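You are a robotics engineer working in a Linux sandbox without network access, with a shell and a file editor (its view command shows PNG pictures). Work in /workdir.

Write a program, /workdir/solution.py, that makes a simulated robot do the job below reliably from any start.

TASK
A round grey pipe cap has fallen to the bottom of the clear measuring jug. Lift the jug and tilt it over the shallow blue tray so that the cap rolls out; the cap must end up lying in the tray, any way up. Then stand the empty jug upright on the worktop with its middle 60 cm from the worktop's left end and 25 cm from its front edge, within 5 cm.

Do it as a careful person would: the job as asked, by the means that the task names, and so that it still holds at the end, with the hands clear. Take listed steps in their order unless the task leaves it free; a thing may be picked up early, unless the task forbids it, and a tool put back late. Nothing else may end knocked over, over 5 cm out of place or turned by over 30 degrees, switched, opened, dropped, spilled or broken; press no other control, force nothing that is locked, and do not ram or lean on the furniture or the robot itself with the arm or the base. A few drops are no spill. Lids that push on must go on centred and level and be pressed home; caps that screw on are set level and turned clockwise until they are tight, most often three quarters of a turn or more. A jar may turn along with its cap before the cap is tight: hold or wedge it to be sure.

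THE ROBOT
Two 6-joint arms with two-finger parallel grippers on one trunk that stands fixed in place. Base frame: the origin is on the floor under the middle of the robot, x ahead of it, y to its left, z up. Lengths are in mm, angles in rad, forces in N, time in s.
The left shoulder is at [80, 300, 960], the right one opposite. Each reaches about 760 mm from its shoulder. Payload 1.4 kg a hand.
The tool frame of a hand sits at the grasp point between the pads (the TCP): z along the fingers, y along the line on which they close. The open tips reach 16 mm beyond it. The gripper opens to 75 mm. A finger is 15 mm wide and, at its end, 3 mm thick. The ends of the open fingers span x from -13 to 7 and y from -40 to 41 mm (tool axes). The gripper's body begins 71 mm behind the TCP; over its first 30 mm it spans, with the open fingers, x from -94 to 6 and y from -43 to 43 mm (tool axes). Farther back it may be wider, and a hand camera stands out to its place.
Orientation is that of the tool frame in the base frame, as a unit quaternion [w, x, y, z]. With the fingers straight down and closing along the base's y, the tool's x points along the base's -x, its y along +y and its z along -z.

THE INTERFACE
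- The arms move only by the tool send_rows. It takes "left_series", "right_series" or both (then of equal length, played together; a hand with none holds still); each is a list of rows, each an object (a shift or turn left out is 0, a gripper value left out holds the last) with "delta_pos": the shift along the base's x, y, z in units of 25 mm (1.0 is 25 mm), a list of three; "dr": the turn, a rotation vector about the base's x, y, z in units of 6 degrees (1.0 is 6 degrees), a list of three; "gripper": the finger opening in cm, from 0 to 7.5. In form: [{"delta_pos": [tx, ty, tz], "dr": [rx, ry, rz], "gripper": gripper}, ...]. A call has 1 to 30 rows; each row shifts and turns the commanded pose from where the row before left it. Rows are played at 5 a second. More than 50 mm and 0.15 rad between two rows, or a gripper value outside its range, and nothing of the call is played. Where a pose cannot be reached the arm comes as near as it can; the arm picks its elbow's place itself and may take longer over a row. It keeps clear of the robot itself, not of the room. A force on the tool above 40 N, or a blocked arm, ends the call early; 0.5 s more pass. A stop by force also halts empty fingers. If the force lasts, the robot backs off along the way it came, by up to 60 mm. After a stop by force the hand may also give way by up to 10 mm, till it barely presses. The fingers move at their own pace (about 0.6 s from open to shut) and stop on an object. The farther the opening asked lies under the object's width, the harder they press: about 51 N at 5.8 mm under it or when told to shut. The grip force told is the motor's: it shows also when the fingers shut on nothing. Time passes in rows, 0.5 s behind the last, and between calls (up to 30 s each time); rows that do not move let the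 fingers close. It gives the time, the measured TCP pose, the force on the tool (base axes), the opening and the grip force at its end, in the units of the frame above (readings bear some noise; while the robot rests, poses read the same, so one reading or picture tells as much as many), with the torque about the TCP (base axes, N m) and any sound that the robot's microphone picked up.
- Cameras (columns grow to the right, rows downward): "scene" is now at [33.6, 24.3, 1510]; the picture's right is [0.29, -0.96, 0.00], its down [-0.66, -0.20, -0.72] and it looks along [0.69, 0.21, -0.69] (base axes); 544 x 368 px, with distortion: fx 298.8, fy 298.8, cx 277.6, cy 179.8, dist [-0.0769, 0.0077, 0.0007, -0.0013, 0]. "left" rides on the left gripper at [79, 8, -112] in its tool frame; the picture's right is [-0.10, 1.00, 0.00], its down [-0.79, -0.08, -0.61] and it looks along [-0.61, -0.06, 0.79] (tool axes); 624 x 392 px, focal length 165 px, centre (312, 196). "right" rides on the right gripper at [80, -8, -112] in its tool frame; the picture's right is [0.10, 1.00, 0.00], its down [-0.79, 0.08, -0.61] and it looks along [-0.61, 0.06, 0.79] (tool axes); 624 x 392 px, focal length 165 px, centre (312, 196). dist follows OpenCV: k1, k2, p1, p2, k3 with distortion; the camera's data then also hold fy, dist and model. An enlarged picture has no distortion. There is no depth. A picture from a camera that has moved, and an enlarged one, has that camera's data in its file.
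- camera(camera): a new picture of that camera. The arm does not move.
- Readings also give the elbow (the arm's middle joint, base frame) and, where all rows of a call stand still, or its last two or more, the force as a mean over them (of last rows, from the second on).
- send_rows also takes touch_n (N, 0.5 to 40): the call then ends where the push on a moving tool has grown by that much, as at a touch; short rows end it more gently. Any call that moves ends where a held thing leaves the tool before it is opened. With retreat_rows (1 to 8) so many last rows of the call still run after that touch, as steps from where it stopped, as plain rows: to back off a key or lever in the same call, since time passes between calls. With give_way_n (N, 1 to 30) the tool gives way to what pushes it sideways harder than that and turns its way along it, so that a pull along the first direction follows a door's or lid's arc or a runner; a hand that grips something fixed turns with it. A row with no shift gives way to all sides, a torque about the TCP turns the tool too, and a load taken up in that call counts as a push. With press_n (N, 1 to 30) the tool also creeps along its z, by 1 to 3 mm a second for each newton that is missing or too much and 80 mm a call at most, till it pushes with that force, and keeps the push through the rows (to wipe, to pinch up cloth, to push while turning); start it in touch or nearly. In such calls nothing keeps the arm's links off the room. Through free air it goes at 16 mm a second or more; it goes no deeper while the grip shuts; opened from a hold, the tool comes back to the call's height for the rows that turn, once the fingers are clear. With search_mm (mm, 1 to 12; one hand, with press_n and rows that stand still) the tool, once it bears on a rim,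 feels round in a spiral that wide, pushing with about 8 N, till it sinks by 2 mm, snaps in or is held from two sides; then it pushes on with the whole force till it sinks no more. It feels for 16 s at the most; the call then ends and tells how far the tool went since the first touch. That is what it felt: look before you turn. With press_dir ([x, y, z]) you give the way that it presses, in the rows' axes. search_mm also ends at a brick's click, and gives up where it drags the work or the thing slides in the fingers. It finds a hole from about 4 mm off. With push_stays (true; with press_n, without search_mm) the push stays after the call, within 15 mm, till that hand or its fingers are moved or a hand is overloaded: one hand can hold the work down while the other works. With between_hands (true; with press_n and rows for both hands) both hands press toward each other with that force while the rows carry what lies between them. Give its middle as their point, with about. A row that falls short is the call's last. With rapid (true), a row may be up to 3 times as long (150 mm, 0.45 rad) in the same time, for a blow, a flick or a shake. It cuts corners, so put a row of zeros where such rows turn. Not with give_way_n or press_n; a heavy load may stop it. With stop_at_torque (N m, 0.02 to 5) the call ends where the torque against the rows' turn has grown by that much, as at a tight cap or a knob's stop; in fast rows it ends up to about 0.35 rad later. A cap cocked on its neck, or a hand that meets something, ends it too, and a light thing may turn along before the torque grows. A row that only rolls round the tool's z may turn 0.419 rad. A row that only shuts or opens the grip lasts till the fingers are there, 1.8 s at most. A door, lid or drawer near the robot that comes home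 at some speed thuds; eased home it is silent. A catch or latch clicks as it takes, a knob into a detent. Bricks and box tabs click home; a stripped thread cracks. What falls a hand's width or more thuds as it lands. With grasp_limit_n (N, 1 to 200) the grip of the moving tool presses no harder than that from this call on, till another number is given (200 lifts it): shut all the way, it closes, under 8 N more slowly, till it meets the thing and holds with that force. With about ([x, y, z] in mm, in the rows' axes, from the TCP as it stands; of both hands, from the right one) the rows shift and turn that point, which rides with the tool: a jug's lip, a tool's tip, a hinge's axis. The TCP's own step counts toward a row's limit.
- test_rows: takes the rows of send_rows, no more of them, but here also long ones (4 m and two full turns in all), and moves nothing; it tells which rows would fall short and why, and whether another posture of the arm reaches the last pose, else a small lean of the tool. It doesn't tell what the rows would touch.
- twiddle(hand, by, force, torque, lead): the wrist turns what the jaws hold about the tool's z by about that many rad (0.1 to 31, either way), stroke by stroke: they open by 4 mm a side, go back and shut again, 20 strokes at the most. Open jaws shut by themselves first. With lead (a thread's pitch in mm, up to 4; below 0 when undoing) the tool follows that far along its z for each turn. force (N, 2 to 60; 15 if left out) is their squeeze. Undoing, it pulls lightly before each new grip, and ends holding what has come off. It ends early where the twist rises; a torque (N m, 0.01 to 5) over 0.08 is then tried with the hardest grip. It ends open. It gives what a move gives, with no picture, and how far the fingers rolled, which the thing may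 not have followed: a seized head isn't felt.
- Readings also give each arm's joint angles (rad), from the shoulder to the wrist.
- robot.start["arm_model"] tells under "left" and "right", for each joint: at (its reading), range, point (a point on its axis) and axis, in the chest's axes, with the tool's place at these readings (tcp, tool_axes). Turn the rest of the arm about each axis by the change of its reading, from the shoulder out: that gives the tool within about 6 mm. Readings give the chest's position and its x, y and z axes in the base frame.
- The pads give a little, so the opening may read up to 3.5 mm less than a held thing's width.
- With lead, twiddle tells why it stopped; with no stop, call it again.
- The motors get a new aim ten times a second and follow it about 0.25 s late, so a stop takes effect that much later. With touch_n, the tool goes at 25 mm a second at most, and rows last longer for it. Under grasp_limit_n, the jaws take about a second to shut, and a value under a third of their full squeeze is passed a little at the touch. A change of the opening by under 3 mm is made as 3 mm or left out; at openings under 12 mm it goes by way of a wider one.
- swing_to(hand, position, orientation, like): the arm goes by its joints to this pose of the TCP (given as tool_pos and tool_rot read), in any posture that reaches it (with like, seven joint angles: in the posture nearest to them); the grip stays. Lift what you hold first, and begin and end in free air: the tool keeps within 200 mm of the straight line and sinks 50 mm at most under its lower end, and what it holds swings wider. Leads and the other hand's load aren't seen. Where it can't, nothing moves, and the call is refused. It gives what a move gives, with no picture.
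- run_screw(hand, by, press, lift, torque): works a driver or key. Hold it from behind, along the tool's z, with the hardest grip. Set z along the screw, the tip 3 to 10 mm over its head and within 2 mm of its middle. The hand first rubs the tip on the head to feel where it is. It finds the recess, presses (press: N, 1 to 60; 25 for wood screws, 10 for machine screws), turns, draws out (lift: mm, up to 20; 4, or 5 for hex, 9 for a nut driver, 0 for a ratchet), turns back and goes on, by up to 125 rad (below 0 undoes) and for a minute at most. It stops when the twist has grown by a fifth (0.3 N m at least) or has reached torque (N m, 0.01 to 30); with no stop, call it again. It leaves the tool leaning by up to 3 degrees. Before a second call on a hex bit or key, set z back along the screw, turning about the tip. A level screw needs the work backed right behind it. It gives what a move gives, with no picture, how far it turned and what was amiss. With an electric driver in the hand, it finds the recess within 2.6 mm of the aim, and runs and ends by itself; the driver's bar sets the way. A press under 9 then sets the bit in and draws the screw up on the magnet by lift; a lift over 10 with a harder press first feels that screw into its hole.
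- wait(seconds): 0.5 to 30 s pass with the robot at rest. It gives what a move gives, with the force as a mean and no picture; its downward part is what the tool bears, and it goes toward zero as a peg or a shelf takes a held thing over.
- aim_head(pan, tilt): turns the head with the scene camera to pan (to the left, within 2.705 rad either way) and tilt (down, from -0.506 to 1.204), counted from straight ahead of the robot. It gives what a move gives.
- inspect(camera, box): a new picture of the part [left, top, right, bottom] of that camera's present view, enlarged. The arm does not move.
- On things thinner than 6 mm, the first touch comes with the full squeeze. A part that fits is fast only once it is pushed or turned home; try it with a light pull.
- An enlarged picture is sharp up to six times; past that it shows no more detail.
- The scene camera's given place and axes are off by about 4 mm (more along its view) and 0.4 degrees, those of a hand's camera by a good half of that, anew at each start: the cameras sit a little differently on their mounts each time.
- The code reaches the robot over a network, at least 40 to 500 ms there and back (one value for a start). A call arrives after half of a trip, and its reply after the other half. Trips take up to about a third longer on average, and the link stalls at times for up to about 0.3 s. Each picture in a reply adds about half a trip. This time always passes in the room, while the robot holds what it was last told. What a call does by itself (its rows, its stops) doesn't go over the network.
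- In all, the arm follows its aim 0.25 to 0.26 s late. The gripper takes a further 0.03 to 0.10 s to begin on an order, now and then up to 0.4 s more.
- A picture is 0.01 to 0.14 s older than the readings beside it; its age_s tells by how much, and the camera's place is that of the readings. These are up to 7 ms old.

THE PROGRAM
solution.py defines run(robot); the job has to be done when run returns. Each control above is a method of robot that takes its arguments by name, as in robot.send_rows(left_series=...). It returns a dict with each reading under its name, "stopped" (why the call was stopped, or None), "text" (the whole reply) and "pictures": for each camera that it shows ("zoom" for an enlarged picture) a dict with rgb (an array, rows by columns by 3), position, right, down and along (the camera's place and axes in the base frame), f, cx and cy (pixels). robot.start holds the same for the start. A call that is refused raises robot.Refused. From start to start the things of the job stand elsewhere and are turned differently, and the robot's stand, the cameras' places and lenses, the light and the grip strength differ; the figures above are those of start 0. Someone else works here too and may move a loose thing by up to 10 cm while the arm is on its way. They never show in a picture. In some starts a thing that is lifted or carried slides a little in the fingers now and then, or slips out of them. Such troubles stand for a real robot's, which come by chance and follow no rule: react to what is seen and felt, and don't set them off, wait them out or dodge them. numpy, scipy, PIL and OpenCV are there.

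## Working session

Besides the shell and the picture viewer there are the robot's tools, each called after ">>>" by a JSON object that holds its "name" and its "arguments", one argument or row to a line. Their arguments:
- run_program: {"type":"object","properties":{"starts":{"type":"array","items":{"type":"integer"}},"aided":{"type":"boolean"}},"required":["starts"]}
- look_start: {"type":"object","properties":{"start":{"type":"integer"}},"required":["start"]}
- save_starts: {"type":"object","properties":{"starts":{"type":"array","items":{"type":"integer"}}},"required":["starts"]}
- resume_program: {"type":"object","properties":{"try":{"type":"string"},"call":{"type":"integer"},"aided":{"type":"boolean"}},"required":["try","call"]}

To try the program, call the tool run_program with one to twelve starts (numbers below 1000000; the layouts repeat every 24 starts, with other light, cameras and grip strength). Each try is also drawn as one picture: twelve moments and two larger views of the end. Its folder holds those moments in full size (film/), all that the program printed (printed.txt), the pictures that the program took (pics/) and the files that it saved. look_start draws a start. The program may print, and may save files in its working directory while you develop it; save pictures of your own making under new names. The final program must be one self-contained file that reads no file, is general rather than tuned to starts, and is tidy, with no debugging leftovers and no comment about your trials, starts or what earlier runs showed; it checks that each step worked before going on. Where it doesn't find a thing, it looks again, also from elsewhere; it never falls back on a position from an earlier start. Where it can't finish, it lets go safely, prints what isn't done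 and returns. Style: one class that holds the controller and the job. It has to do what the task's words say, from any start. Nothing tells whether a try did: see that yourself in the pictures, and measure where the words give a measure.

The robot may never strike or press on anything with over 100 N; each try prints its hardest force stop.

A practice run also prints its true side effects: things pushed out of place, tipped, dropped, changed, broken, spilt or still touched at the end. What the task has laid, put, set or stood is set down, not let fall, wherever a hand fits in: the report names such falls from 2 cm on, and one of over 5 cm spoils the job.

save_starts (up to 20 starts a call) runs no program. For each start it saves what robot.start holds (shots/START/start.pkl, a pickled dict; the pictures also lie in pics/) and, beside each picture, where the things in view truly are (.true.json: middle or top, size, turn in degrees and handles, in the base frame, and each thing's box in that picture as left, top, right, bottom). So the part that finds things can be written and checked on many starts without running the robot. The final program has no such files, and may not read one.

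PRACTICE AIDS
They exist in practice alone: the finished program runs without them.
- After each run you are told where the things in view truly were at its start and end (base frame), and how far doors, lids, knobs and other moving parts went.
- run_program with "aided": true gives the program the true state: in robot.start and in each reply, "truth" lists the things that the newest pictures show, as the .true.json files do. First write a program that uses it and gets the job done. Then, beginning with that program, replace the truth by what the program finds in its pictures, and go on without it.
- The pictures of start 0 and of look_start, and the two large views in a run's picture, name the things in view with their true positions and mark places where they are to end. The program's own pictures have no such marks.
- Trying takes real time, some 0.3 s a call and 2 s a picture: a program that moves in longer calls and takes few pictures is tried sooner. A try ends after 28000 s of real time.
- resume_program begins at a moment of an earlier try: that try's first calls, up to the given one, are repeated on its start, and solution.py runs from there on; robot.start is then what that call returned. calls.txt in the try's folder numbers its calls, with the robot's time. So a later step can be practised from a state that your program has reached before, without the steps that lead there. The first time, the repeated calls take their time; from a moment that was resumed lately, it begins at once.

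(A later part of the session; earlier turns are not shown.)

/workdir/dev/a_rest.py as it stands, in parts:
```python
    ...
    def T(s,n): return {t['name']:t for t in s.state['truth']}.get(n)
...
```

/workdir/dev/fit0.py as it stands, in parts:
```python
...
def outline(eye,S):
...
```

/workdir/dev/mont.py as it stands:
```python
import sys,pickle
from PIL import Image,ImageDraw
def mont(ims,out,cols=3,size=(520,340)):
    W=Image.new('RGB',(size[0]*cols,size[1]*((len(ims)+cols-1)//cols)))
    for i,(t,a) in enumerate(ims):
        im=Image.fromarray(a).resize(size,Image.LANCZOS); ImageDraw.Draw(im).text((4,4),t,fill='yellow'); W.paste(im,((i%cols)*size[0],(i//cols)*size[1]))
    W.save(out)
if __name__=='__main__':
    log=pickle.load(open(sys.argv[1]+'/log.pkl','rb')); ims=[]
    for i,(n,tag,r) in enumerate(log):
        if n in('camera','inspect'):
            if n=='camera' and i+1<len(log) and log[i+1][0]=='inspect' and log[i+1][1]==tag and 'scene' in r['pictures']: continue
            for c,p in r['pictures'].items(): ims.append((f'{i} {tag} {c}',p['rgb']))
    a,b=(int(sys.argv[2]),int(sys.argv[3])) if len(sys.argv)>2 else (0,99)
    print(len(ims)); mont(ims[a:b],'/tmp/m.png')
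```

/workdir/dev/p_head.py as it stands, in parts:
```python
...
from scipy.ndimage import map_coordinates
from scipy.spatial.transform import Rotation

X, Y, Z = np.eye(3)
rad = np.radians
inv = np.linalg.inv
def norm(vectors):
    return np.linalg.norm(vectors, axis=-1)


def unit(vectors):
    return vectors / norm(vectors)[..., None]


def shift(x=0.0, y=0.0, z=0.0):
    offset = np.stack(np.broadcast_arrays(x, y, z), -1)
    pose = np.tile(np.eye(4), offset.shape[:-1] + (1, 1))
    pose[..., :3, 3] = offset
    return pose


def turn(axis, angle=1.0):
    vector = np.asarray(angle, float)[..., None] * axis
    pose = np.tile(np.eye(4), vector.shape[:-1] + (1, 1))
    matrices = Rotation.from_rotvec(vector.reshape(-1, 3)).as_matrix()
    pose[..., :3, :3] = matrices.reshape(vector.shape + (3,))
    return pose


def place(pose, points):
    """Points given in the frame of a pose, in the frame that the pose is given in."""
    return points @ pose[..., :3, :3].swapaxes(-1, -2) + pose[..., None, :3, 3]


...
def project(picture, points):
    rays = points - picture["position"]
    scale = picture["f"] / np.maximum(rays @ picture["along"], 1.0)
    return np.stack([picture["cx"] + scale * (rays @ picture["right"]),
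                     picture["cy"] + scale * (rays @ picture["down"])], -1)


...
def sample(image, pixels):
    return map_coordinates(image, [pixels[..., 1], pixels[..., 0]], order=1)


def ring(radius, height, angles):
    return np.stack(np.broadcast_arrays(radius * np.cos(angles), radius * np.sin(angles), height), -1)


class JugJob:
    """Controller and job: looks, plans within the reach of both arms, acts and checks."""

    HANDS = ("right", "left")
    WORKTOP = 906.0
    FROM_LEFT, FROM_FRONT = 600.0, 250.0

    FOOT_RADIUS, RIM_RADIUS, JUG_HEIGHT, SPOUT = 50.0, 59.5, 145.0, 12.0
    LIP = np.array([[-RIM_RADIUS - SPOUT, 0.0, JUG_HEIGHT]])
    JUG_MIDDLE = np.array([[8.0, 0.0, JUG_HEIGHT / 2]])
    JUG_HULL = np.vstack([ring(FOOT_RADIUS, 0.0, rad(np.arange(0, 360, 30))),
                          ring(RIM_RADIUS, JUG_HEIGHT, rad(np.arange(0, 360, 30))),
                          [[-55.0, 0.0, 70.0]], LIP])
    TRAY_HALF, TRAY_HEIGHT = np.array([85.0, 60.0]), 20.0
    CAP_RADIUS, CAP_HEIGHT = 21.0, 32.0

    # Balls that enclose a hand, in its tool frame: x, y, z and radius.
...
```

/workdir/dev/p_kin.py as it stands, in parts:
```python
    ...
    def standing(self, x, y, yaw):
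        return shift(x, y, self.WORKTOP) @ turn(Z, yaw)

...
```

View /tmp/m.png

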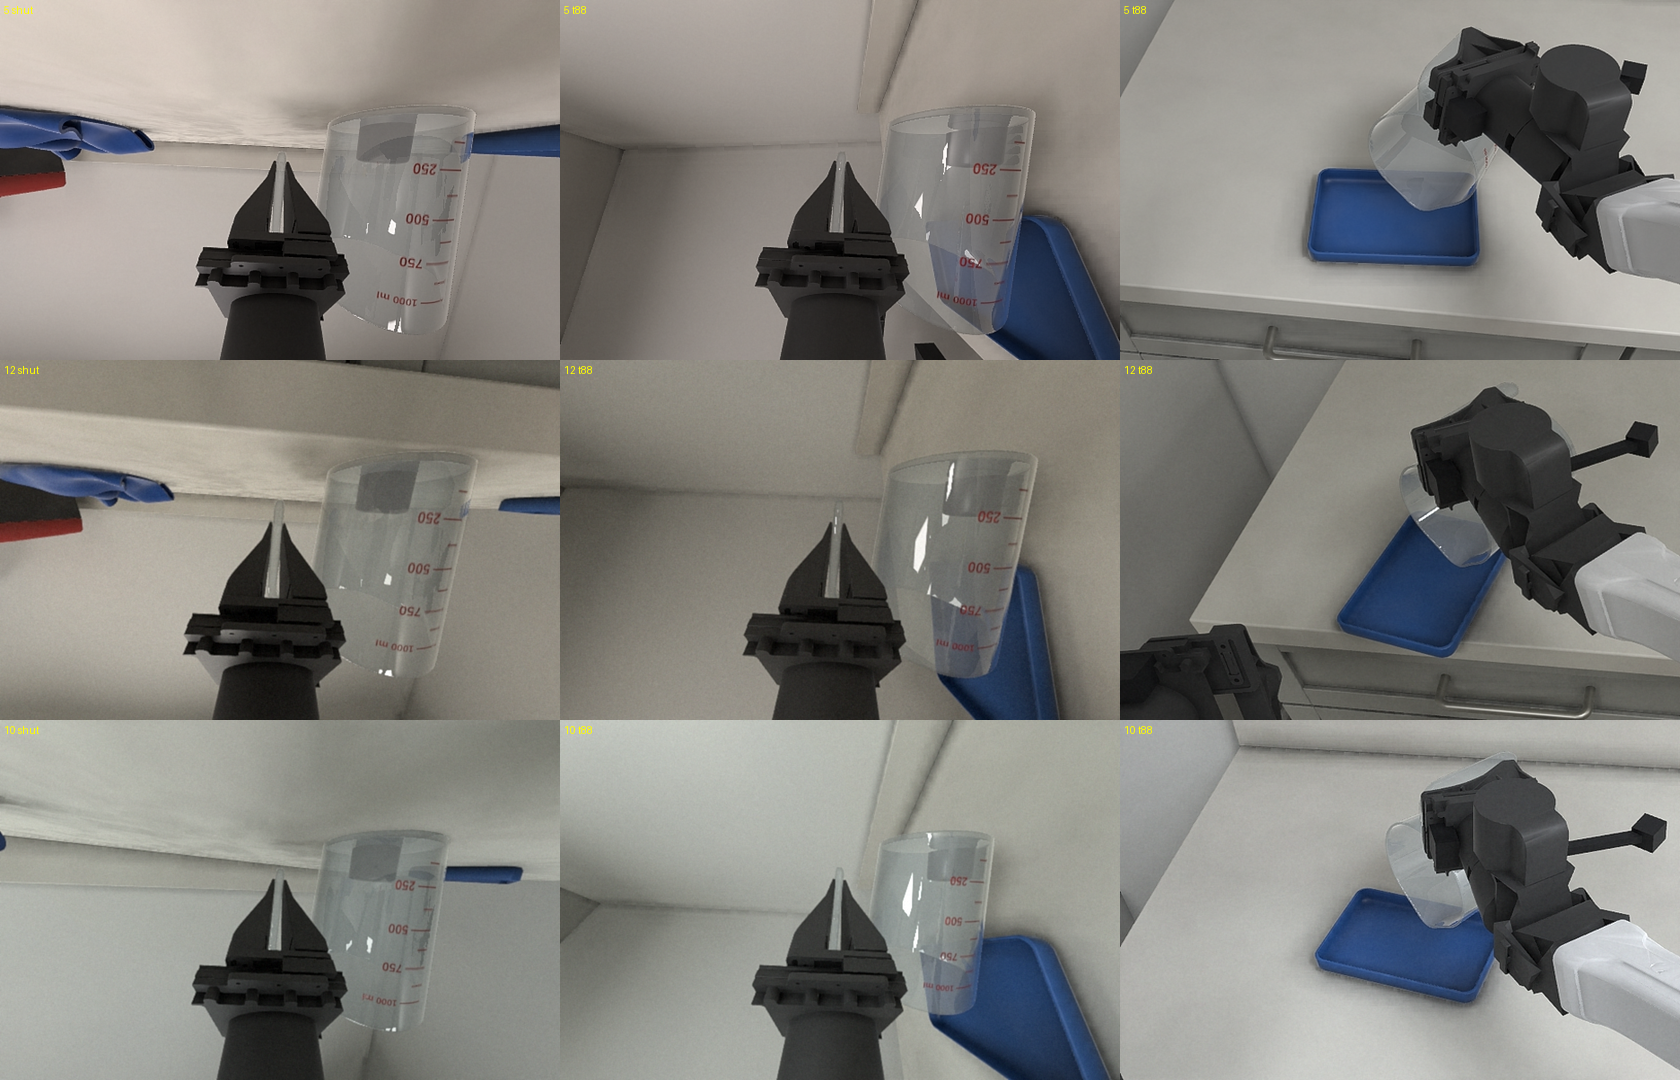

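```bash
cd /workdir && cat > dev/p_see.py <<'E'
    # ------------------------------------------------------------------ matching outlines to pictures

    @staticmethod
    def edge_field(picture, blur):
        """The picture's gradients of log brightness, blanked around the robot's dark parts."""
        rgb = picture["rgb"].astype(np.float32)
        brightest = rgb.max(2)
        dark = (brightest < 0.5 * np.percentile(brightest, 70)) & (np.ptp(rgb, axis=2) < 20)
        hidden = cv2.dilate(dark.astype(np.uint8), np.ones((int(4 * blur) | 1,) * 2))
        gradients = np.gradient(cv2.GaussianBlur(np.log(rgb.mean(2) + 10), (0, 0), blur))
        return [gradient * blur * (1 - hidden) for gradient in gradients[::-1]]

    @staticmethod
    def agreement(field, pixels, normals):
        """From -1 to 1: how clearly an edge with this normal runs through each pixel."""
        across, down = (sample(gradient, pixels) for gradient in field)
        square = np.abs(across * normals[..., 0] + down * normals[..., 1])
        askew = np.abs(down * normals[..., 0] - across * normals[..., 1])
        return (square - askew) / (square + askew + 0.012)

    @staticmethod
    def drawn(picture, outline, poses):
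        """The pixels and normals of an outline's short pieces, for a thing in these poses."""
        curves = outline(place(inv(poses), picture["position"][None]))
        curves = [project(picture, place(poses, curve)) for curve in curves]
        middles = np.concatenate([(curve[..., 1:, :] + curve[..., :-1, :]) / 2 for curve in curves], -2)
        pieces = np.concatenate([np.diff(curve, axis=-2) for curve in curves], -2)
        return middles, unit(pieces[..., ::-1] * [1, -1] + 1e-9)

    def jug_outline(self, eye):
        """The jug's edges as curves in its frame, for an eye at that place."""
        angles = np.linspace(-np.pi, np.pi, 49)
        rim = ring(-self.RIM_RADIUS - self.SPOUT * np.exp(-(angles / 0.3) ** 2), self.JUG_HEIGHT, angles)
        facing = np.arctan2(eye[..., 1], eye[..., 0])
        half = np.arccos(np.clip((self.FOOT_RADIUS + self.TAPER * eye[..., 2]) / norm(eye[..., :2]), -1, 1))
        foot = ring(self.FOOT_RADIUS, 0.0, facing + half * np.linspace(-0.93, 0.93, 21))
        heights = np.linspace(5, 120, 17)
        walls = [ring(self.FOOT_RADIUS + self.TAPER * heights, heights, facing + sign * half) for sign in (1, -1)]
        course = unit(np.gradient(self.HANDLE, axis=0))
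        sight = np.cross(course, self.HANDLE - eye)
        bulge = sight * self.HANDLE_HALF ** 2 / norm(sight * self.HANDLE_HALF)[..., None]
        stub = self.HANDLE[0] + np.array([[-3.5, 0, -2], [0, 0, -4], [3.5, 0, -2]])
        return [rim, foot, *walls, self.HANDLE + bulge, self.HANDLE - bulge, stub]

    def match(self, picture, field, outline, poses):
        """How well the outline lies on the picture's edges in each of these poses."""
        return self.agreement(field, *self.drawn(picture, outline, poses)).mean(-1)

    def refine(self, picture, outline, pose, pivot, spread, reaches):
        """Draw an outline onto the edges near it.

        spread tells how far the thing may be off, as shifts along and turns about the pivot's axes.
        """
        def moved(amounts):
            steps = amounts * spread
            return pivot @ shift(*np.moveaxis(steps[..., :3], -1, 0)) @ turn(steps[..., 3:]) @ inv(pivot) @ pose

        amounts = np.zeros(6)
        for reach in reaches:
            field = self.edge_field(picture, np.clip(reach / 2, 1, 2.5))
            pixels, normals = self.drawn(picture, outline, moved(amounts + 0.01 * np.eye(7, 6, -1)))
            offsets = np.linspace(-3, 3, 31) * reach
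            probes = pixels[0, :, None] + offsets[:, None] * normals[0, :, None]
            weights = np.maximum(self.agreement(field, probes, normals[0, :, None]), 0) ** 4
            weights *= np.exp(-0.5 * (offsets / reach) ** 2)
            total = weights.sum(1)
            gaps = weights @ offsets / (total + 1e-9)
            slopes = ((pixels[1:] - pixels[0]) * normals[0]).sum(-1) / 0.01
            weighted = slopes * total / (total + 0.1) / (2 * reach) ** 2
            amounts += np.linalg.solve(weighted @ slopes.T + np.eye(6), weighted @ gaps - amounts)
        return moved(amounts), self.match(picture, field, outline, moved(amounts))

    def fit(self, picture, outline, pose, pivot, spread, count=3000):
        """The best pose of a thing near this one, and how well it matches."""
        steps = (2 * qmc.Halton(6, seed=0).random(count) - 1) * spread * 1.5
        poses = pivot @ shift(*steps[:, :3].T) @ turn(steps[:, 3:]) @ inv(pivot) @ pose
        scores = self.match(picture, self.edge_field(picture, 3.0), outline, poses)
        starts = [pose, *poses[np.argsort(-scores)[:5]]]
        fits = [self.refine(picture, outline, start, start @ inv(pose) @ pivot, spread, (6, 5, 4, 3, 3, 2, 2, 1.5, 1.5))
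                for start in starts]
        return max(fits, key=lambda found: found[1])

E
python - <<'E'
import re
p='/workdir/dev/p_head.py'; s=open(p).read()
s=s.replace("from scipy.spatial.transform import Rotation\n","from scipy.spatial.transform import Rotation\nfrom scipy.stats import qmc\n")
s=s.replace("""    LIP = np.array""","""    TAPER = 0.052
    # The handle's middle line, from its free end up and round to the wall, and its half thickness.
    HANDLE = np.vstack([np.linspace([94.8, 0, 35], [97.1, 0, 111.3], 14),
                        [[96.0, 0, 121.3], [91.9, 0, 128.3], [85.0, 0, 132.6]],
                        np.linspace([75.0, 0, 134], [64.0, 0, 134], 3)])
    HANDLE_HALF = np.array([4.5, 12.7, 4.5])
    LIP = np.array""",1)
open(p,'w').write(s)
E
cat > dev/lib.py <<'E'
import sys,pickle,json,time,types,glob,os
sys.path.insert(0,'/workdir/dev')
from mont import mont
src=''.join(open(f'/workdir/dev/p_{n}.py').read() for n in ('head','kin','move','see','find') if os.path.exists(f'/workdir/dev/p_{n}.py'))
exec(src)
np.set_printoptions(precision=1,suppress=True,linewidth=170)
J=JugJob.__new__(JugJob)
def TT(d,n): return {t['name']:t for t in d['truth']}.get(n)
def truejug(d):
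    j=TT(d,'measuring jug'); return j and J.standing(*j['centre'][:2],rad(j['yaw']))@shift(-15)
def draw(p,outline,pose,s=1,img=None,col=(255,255,0)):
    if img is None:
        a=cv2.resize(p['rgb'],None,fx=s,fy=s,interpolation=cv2.INTER_CUBIC).astype(float); v=a[a.mean(2)>70]; lo,hi=np.percentile(v,[1,99.5]); img=np.clip((a-lo*0.7)/(hi-lo*0.7)*255,0,255).astype(np.uint8)
    for u,v in (J.drawn(p,outline,pose)[0]+0.5)*s-0.5:
        if abs(u)<5000 and abs(v)<5000: cv2.circle(img,(int(u*16),int(v*16)),20,col,-1,cv2.LINE_AA,4)
    return img
def rel(H):
    "tool in jug frame -> r, depth(+deeper), h, pitch, yaw, roll"
    side=np.sign(H[1,2]); z=H[:3,2]; y=H[:3,1]
    return np.array([H[0,3],H[1,3]*side,H[2,3],np.degrees(-np.arcsin(z[2])),np.degrees(np.arcsin(z[0])),np.degrees(np.arcsin(y[2]))])
E
cat > dev/t1.py <<'E'
from lib import *
ims=[]
for run in ['007_start0','007_start8']+[f'008_start{i}' for i in (1,2,3,4,5,6,7,9,10,11,12,13)]:
    D=pickle.load(open(f'/workdir/runs/{run}/data.pkl','rb')); print(run); seen=set()
    for d in D:
        if d['cam']=='scene' or d['tag'] not in('close','near','at','shut') or d['tag'] in seen: continue
        seen.add(d['tag']); p=d['pic']; T=d['tools'][d['cam']]; J0=truejug(d); t=time.time()
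        piv=shift(*T[:3,3])
        Jf,sc=J.fit(p,J.jug_outline,J0,piv,np.array([12,12,12,.06,.06,.06]))
        print('  ',d['tag'],'%.2f'%sc,rel(inv(Jf)@T),'read',rel(inv(J0)@T),TT(d,'measuring jug')['centre'],'%.1fs'%(time.time()-t))
        if d['tag'] in('close','shut') and len(ims)<12: ims.append((run+d['tag'],draw(p,J.jug_outline,Jf,2)[60:784,400:1248]))
mont(ims,'/tmp/m.png',4,(424,362))
E
cd dev && python t1.py
```

```text
007_start0
   close 0.34 [ 96.5 -73.3  71.3  27.2   3.3  -1.2] read [ 95.  -66.6  71.6  23.9  -0.1  -0.1] [530.0, -35.0, 978.0] 2.0s
   near 0.33 [ 98.3 -35.2  64.1  24.3   2.2   1.5] read [ 95.5 -31.2  71.3  24.   -0.1   0.1] [530.0, -35.0, 978.0] 1.9s
   at 0.35 [101.4  -5.3  66.7  25.    1.6  -0.2] read [ 99.  -11.3  68.8  24.1   2.7  -0.4] [535.0, -32.0, 978.0] 1.9s
   shut 0.28 [ 97.2 -12.3  61.6  24.5   3.3   2.3] read [ 94.  -10.9  70.7  24.    2.3   0.2] [536.0, -35.0, 979.0] 1.9s
007_start8
   close 0.36 [ 95.4 -66.9  59.6  23.5  -0.5   1.6] read [ 97.6 -65.6  70.6  23.7   0.3  -0.3] [530.0, 56.0, 978.0] 2.0s
   near 0.38 [ 89.4 -37.7  63.1  25.9   2.5   1.1] read [ 95.2 -33.   68.8  24.2  -0.2  -0. ] [530.0, 56.0, 978.0] 2.0s
   at 0.40 [95.8 -7.9 61.8 25.4  1.2  2.1] read [99.5 -9.1 69.4 24.   1.8  0.3] [534.0, 59.0, 979.0] 2.0s
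   shut 0.31 [92.3 -4.9 62.2 25.6  0.4  1.8] read [95.8 -9.1 69.5 24.2  2.6  0.3] [535.0, 57.0, 979.0] 2.0s
008_start1
   close 0.35 [101.9 -76.4  65.9  21.4   0.3   1. ] read [ 96.8 -67.8  70.8  23.7  -0.3   0.1] [530.0, 21.0, 978.0] 2.2s
   near 0.34 [100.2 -40.5  65.   24.4   1.3  -0.2] read [ 96.2 -31.7  67.2  24.2   0.1   0.1] [530.0, 21.0, 978.0] 2.2s
   at 0.40 [102.   -9.4  71.3  23.5   1.5   0.3] read [96.4 -1.9 70.8 23.7 -0.1 -0.1] [530.0, 21.0, 978.0] 2.1s
   shut 0.30 [96.7 -9.8 69.3 23.5  1.5  1.7] read [91.9 -1.5 70.7 23.9 -0.3  0.4] [530.0, 17.0, 979.0] 2.1s
008_start2
   close 0.36 [ 94.1 -79.7  68.1  23.3   3.8  -2.8] read [ 95.5 -65.7  71.1  23.9   0.1   0.1] [530.0, -122.0, 978.0] 2.2s
   near 0.35 [ 98.6 -36.8  71.9  23.8   0.6  -3.1] read [ 95.5 -31.6  70.8  23.9  -0.2   0. ] [530.0, -122.0, 978.0] 2.1s
   at 0.37 [100.  -21.3  72.8  23.8   5.3  -3.2] read [ 99.1 -15.   70.8  23.6   3.8   0.1] [537.0, -119.0, 978.0] 2.2s
   shut 0.27 [ 95.3 -25.2  73.3  23.9   4.6  -0.9] read [ 95.7 -14.8  73.8  23.2   1.7   0.8] [542.0, -121.0, 980.0] 2.1s
008_start3
   close 0.37 [ 89.4 -63.1  51.5  24.6  -0.6   2.4] read [ 96.4 -67.5  70.5  23.9   0.1   0.1] [435.0, -65.0, 978.0] 2.1s
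   near 0.33 [ 88.8 -26.8  59.2  28.4   0.2   0.8] read [ 95.7 -31.9  69.8  24.    0.    0. ] [435.0, -65.0, 978.0] 2.1s
   at 0.38 [ 97.  -18.3  53.9  26.4   5.7   2. ] read [101.1 -31.2  69.8  24.    9.3  -0.2] [450.0, -57.0, 978.0] 2.1s
   shut 0.28 [ 93.5 -28.3  49.7  25.9   5.6   1.9] read [ 98.3 -30.7  69.2  23.9   5.4  -0.1] [456.0, -60.0, 979.0] 2.1s
008_start4
   close 0.38 [ 98.  -70.4  60.5  26.6   2.2  -5.9] read [ 95.  -68.   72.4  24.2  -0.2   0.2] [530.0, -153.0, 978.0] 2.1s
   near 0.30 [ 97.4 -37.1  56.4  25.3   4.4  -5.6] read [ 95.5 -33.   69.5  23.9   0.2  -0.2] [530.0, -153.0, 978.0] 2.1s
   at 0.33 [105.6 -30.8  56.   27.2   9.4  -5.6] read [102.7 -29.8  66.3  24.8   6.7  -0.2] [545.0, -145.0, 978.0] 2.1s
   shut 0.28 [ 95.3 -18.6  61.6  26.7   6.9  -3.4] read [ 89.7 -23.1  72.   24.    7.    0.4] [578.0, -134.0, 979.0] 2.0s
008_start5
   close 0.31 [102.  -68.5  42.7  28.6   1.4   1.3] read [ 97.4 -65.8  69.1  24.3   0.1  -0.1] [498.0, -165.0, 978.0] 2.1s
   near 0.31 [101.9 -31.6  44.   27.4   0.8   2.3] read [ 97.4 -31.6  70.4  23.8   0.    0. ] [498.0, -165.0, 978.0] 2.1s
   at 0.36 [102.5 -15.8  49.3  28.7   6.2   1.5] read [ 98.3 -14.8  70.8  23.6   4.7   0.1] [504.0, -162.0, 978.0] 2.2s
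   shut 0.24 [94.9 -7.3 49.8 28.6  1.5  2. ] read [ 89.9 -12.4  71.7  23.5   3.3   0.4] [505.0, -169.0, 979.0] 2.2s
008_start6
   close 0.37 [ 97.2 -81.8  68.1  22.2   1.2  -1.9] read [ 95.2 -67.3  70.8  24.1  -0.6   0.4] [530.0, 56.0, 978.0] 2.2s
   near 0.37 [100.4 -43.1  66.3  21.6   0.3  -1.4] read [ 96.6 -32.9  69.5  24.2  -0.2  -0. ] [530.0, 56.0, 978.0] 2.2s
   at 0.41 [102.   -4.2  73.9  23.3  -1.8  -3.1] read [98.2 -1.1 70.6 23.7  0.3 -0.3] [530.0, 57.0, 978.0] 2.1s
   shut 0.31 [ 94.5 -13.9  74.7  23.8   2.8   1.2] read [92.1 -1.6 75.8 23.2  0.6  1.2] [531.0, 54.0, 981.0] 2.1s
008_start7
   close 0.34 [ 93.1 -76.5  74.5  26.9   2.7  -2.2] read [ 94.1 -68.4  69.8  24.4  -0.6   0.2] [530.0, 87.0, 978.0] 2.1s
   near 0.37 [100.  -26.9  72.6  23.3  -1.5  -0.9] read [ 96.4 -30.9  69.5  23.7   0.3  -0.1] [530.0, 87.0, 978.0] 2.1s
   at 0.39 [99.8 -3.4 73.3 24.4  0.5 -1.1] read [97.2 -7.5 69.6 24.3  1.7  0.1] [533.0, 88.0, 978.0] 2.0s
   shut 0.31 [95.5 -1.1 75.2 24.7 -0.2  0. ] read [92.9 -5.2 73.  23.8  1.6  0.6] [533.0, 85.0, 980.0] 2.0s
008_start9
   close 0.37 [ 91.9 -79.1  68.1  23.9   4.4  -3.9] read [ 94.5 -67.   71.8  24.1   0.4  -0. ] [530.0, -124.0, 978.0] 2.1s
   near 0.35 [ 95.6 -41.7  67.   24.1   3.6  -3.4] read [ 95.9 -30.9  70.7  23.6  -0.3   0.5] [530.0, -124.0, 978.0] 2.1s
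   at 0.34 [ 99.  -22.3  70.8  25.    6.2  -3.8] read [ 99.2 -16.   71.1  23.8   3.5   0. ] [539.0, -119.0, 978.0] 2.1s
   shut 0.25 [ 96.3 -15.1  71.5  24.9   0.4  -1.2] read [ 95.4 -15.5  73.7  23.1   2.6   1.2] [541.0, -120.0, 980.0] 2.0s
008_start10
   close 0.30 [ 91.  -77.4  52.8  28.6   5.   -3.3] read [ 95.1 -69.2  69.6  24.3   0.2  -0. ] [530.0, -181.0, 978.0] 2.0s
   near 0.30 [ 97.4 -24.3  54.7  28.1  -2.   -2.1] read [ 96.4 -31.6  69.4  23.8  -0.3   0.3] [530.0, -181.0, 978.0] 2.0s
   at 0.32 [100.9 -27.5  55.2  28.4   8.   -2.3] read [100.6 -32.   70.5  23.8   8.4  -0.2] [547.0, -173.0, 978.0] 2.0s
   shut 0.26 [ 94.4 -19.6  55.   29.5   2.2  -0.1] read [ 90.6 -23.7  69.1  24.6   3.1   0.8] [581.0, -157.0, 979.0] 2.0s
008_start11
   close 0.37 [ 94.4 -75.3  65.5  21.2  -1.1  -1.1] read [ 94.7 -68.5  71.2  23.5  -0.5   0.3] [473.0, -15.0, 978.0] 2.0s
   near 0.36 [ 96.8 -41.2  62.7  21.1   0.1  -0.9] read [ 96.9 -33.6  70.4  23.9  -0.   -0.2] [473.0, -15.0, 978.0] 1.9s
   at 0.37 [99.3 -5.3 65.4 23.2 -0.7 -1.2] read [98.1 -1.4 68.4 24.   0.2  0.2] [473.0, -14.0, 978.0] 2.0s
   shut 0.27 [94.4 -7.5 68.1 24.2  0.5  0.6] read [93.2 -1.7 71.1 23.5  0.4  1.4] [473.0, -16.0, 980.0] 1.9s
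008_start12
   close 0.38 [ 96.2 -67.9  63.7  26.6  -0.9   0.7] read [ 96.8 -69.7  69.9  24.7   0.3  -0.1] [477.0, -115.0, 978.0] 2.0s
   near 0.32 [ 93.9 -30.9  61.5  24.9  -1.4   1.6] read [ 95.6 -31.9  70.   23.7  -0.2  -0. ] [477.0, -115.0, 978.0] 1.9s
   at 0.35 [95.6 -6.2 60.7 25.5  1.6  1. ] read [97.8 -5.5 68.5 24.1  0.9 -0.2] [479.0, -113.0, 978.0] 2.0s
   shut 0.27 [91.9 -3.3 60.  26.7 -0.9  1. ] read [93.6 -5.9 67.8 24.3  0.7 -0.2] [479.0, -117.0, 979.0] 2.0s
008_start13
   close 0.33 [ 91.8 -77.5  75.1  22.4   0.7   0.7] read [ 96.  -65.7  70.7  23.6   0.    0. ] [455.0, -165.0, 978.0] 1.9s
   near 0.36 [ 94.5 -36.8  76.2  22.7  -2.8   1.1] read [ 95.5 -33.8  69.3  24.2  -0.2   0. ] [455.0, -165.0, 978.0] 2.0s
   at 0.34 [94.3 -4.5 78.4 22.6 -2.   1. ] read [96.7 -0.9 70.8 23.9 -0.1 -0.1] [455.0, -164.0, 978.0] 2.0s
   shut 0.24 [94.1 -9.8 80.  23.2  1.9  0.7] read [96.6 -0.1 71.8 23.7  0.1  0.1] [455.0, -164.0, 979.0] 2.1s
```

View /tmp/m.png

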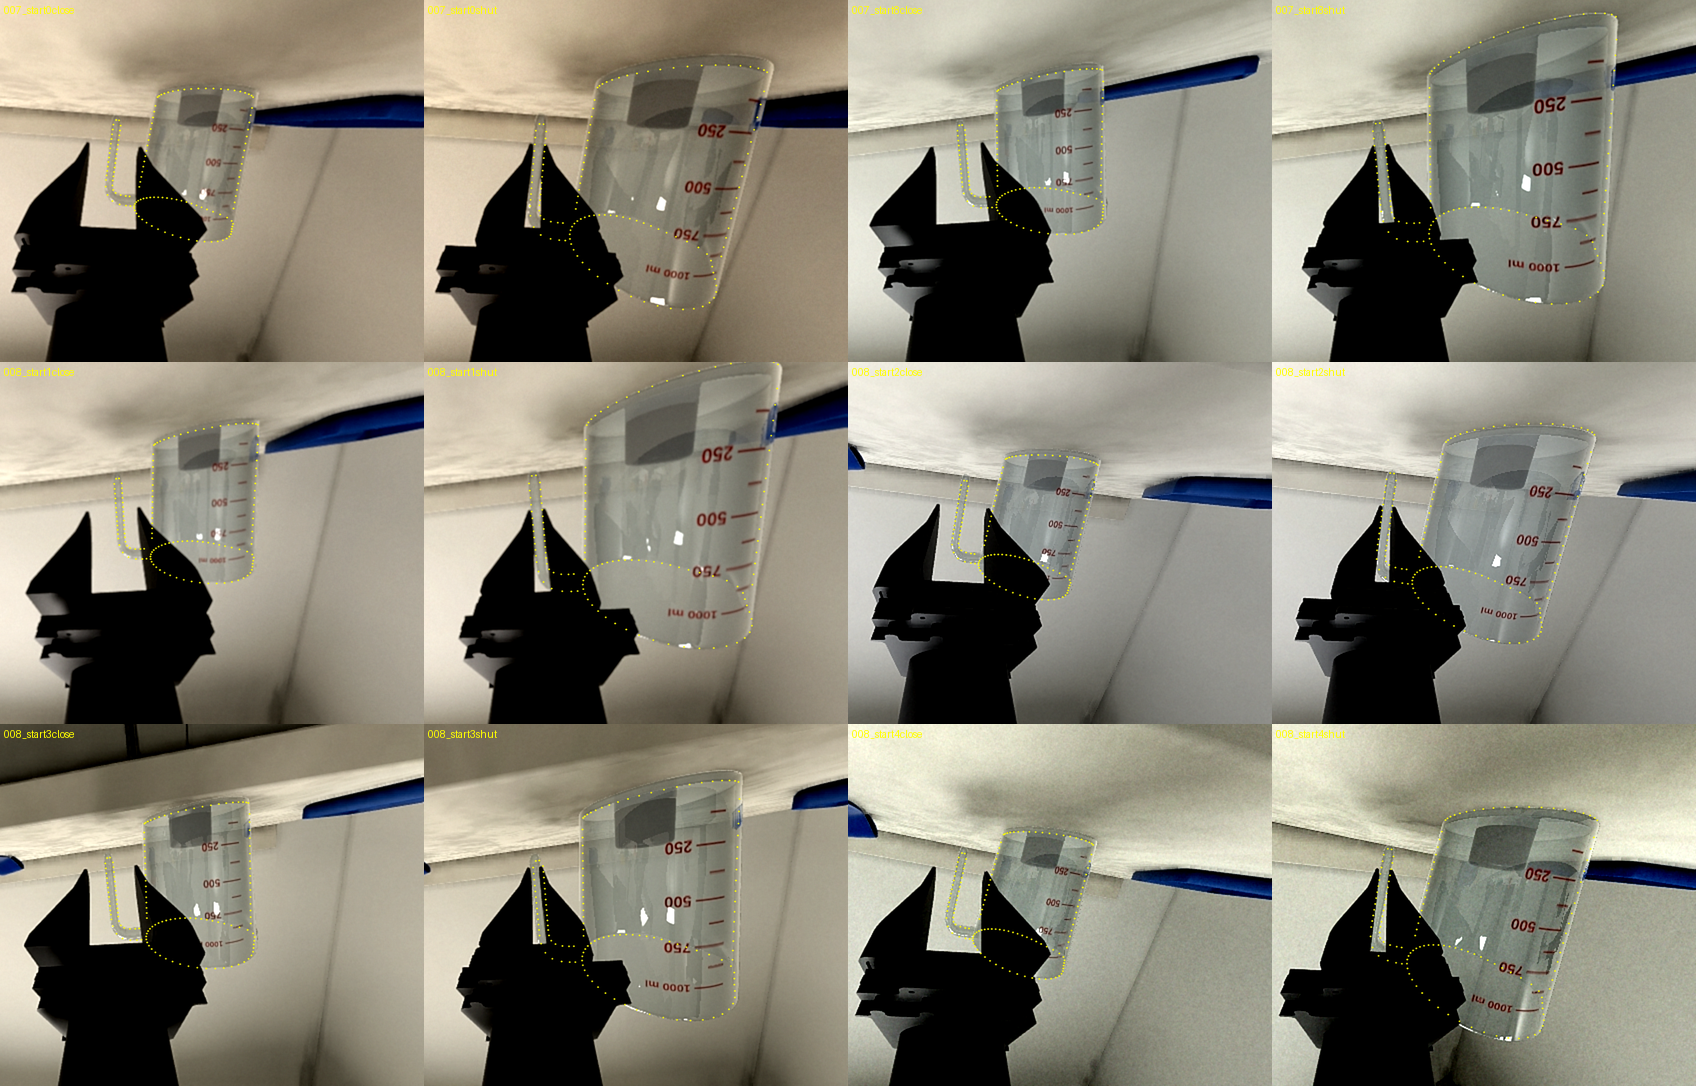

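```bash
cd /workdir/dev && cat > t2.py <<'E'
from lib import *
ims=[]
for run,tag in [('007_start8','shut'),('008_start7','shut'),('008_start7','close'),('008_start12','at')]:
    D=pickle.load(open(f'/workdir/runs/{run}/data.pkl','rb'))
    d=[d for d in D if d['tag']==tag][-1 if tag=='close' else 0]
    p=d['pic']; T=d['tools'][d['cam']]; J0=truejug(d)
    Jf,sc=J.fit(p,J.jug_outline,J0,shift(*T[:3,3]),np.array([12,12,12,.06,.06,.06]))
    a,z=np.meshgrid(rad(np.arange(-150,-30,0.25)),np.arange(150,-5,-0.25))
    P=ring(50+0.052*z,z,a); uv=project(p,place(Jf,P.reshape(-1,3))).reshape(z.shape+(2,)).astype(np.float32)
    im=cv2.remap(p['rgb'],uv[...,0],uv[...,1],cv2.INTER_CUBIC).copy()
    for k in range(0,150,10): cv2.line(im,(0,(150-k)*4),(12,(150-k)*4),(255,255,0)); cv2.putText(im,str(k),(14,(150-k)*4+4),0,0.35,(255,255,0))
    for k in range(-150,-30,10): cv2.line(im,((k+150)*4,600),((k+150)*4,620),(255,255,0)); cv2.putText(im,str(k),((k+150)*4-12,596),0,0.3,(255,255,0))
    ims.append((run+tag,im))
mont(ims,'/tmp/m.png',4,(480,620))
E
python t2.py
```

```text
(no output)
```

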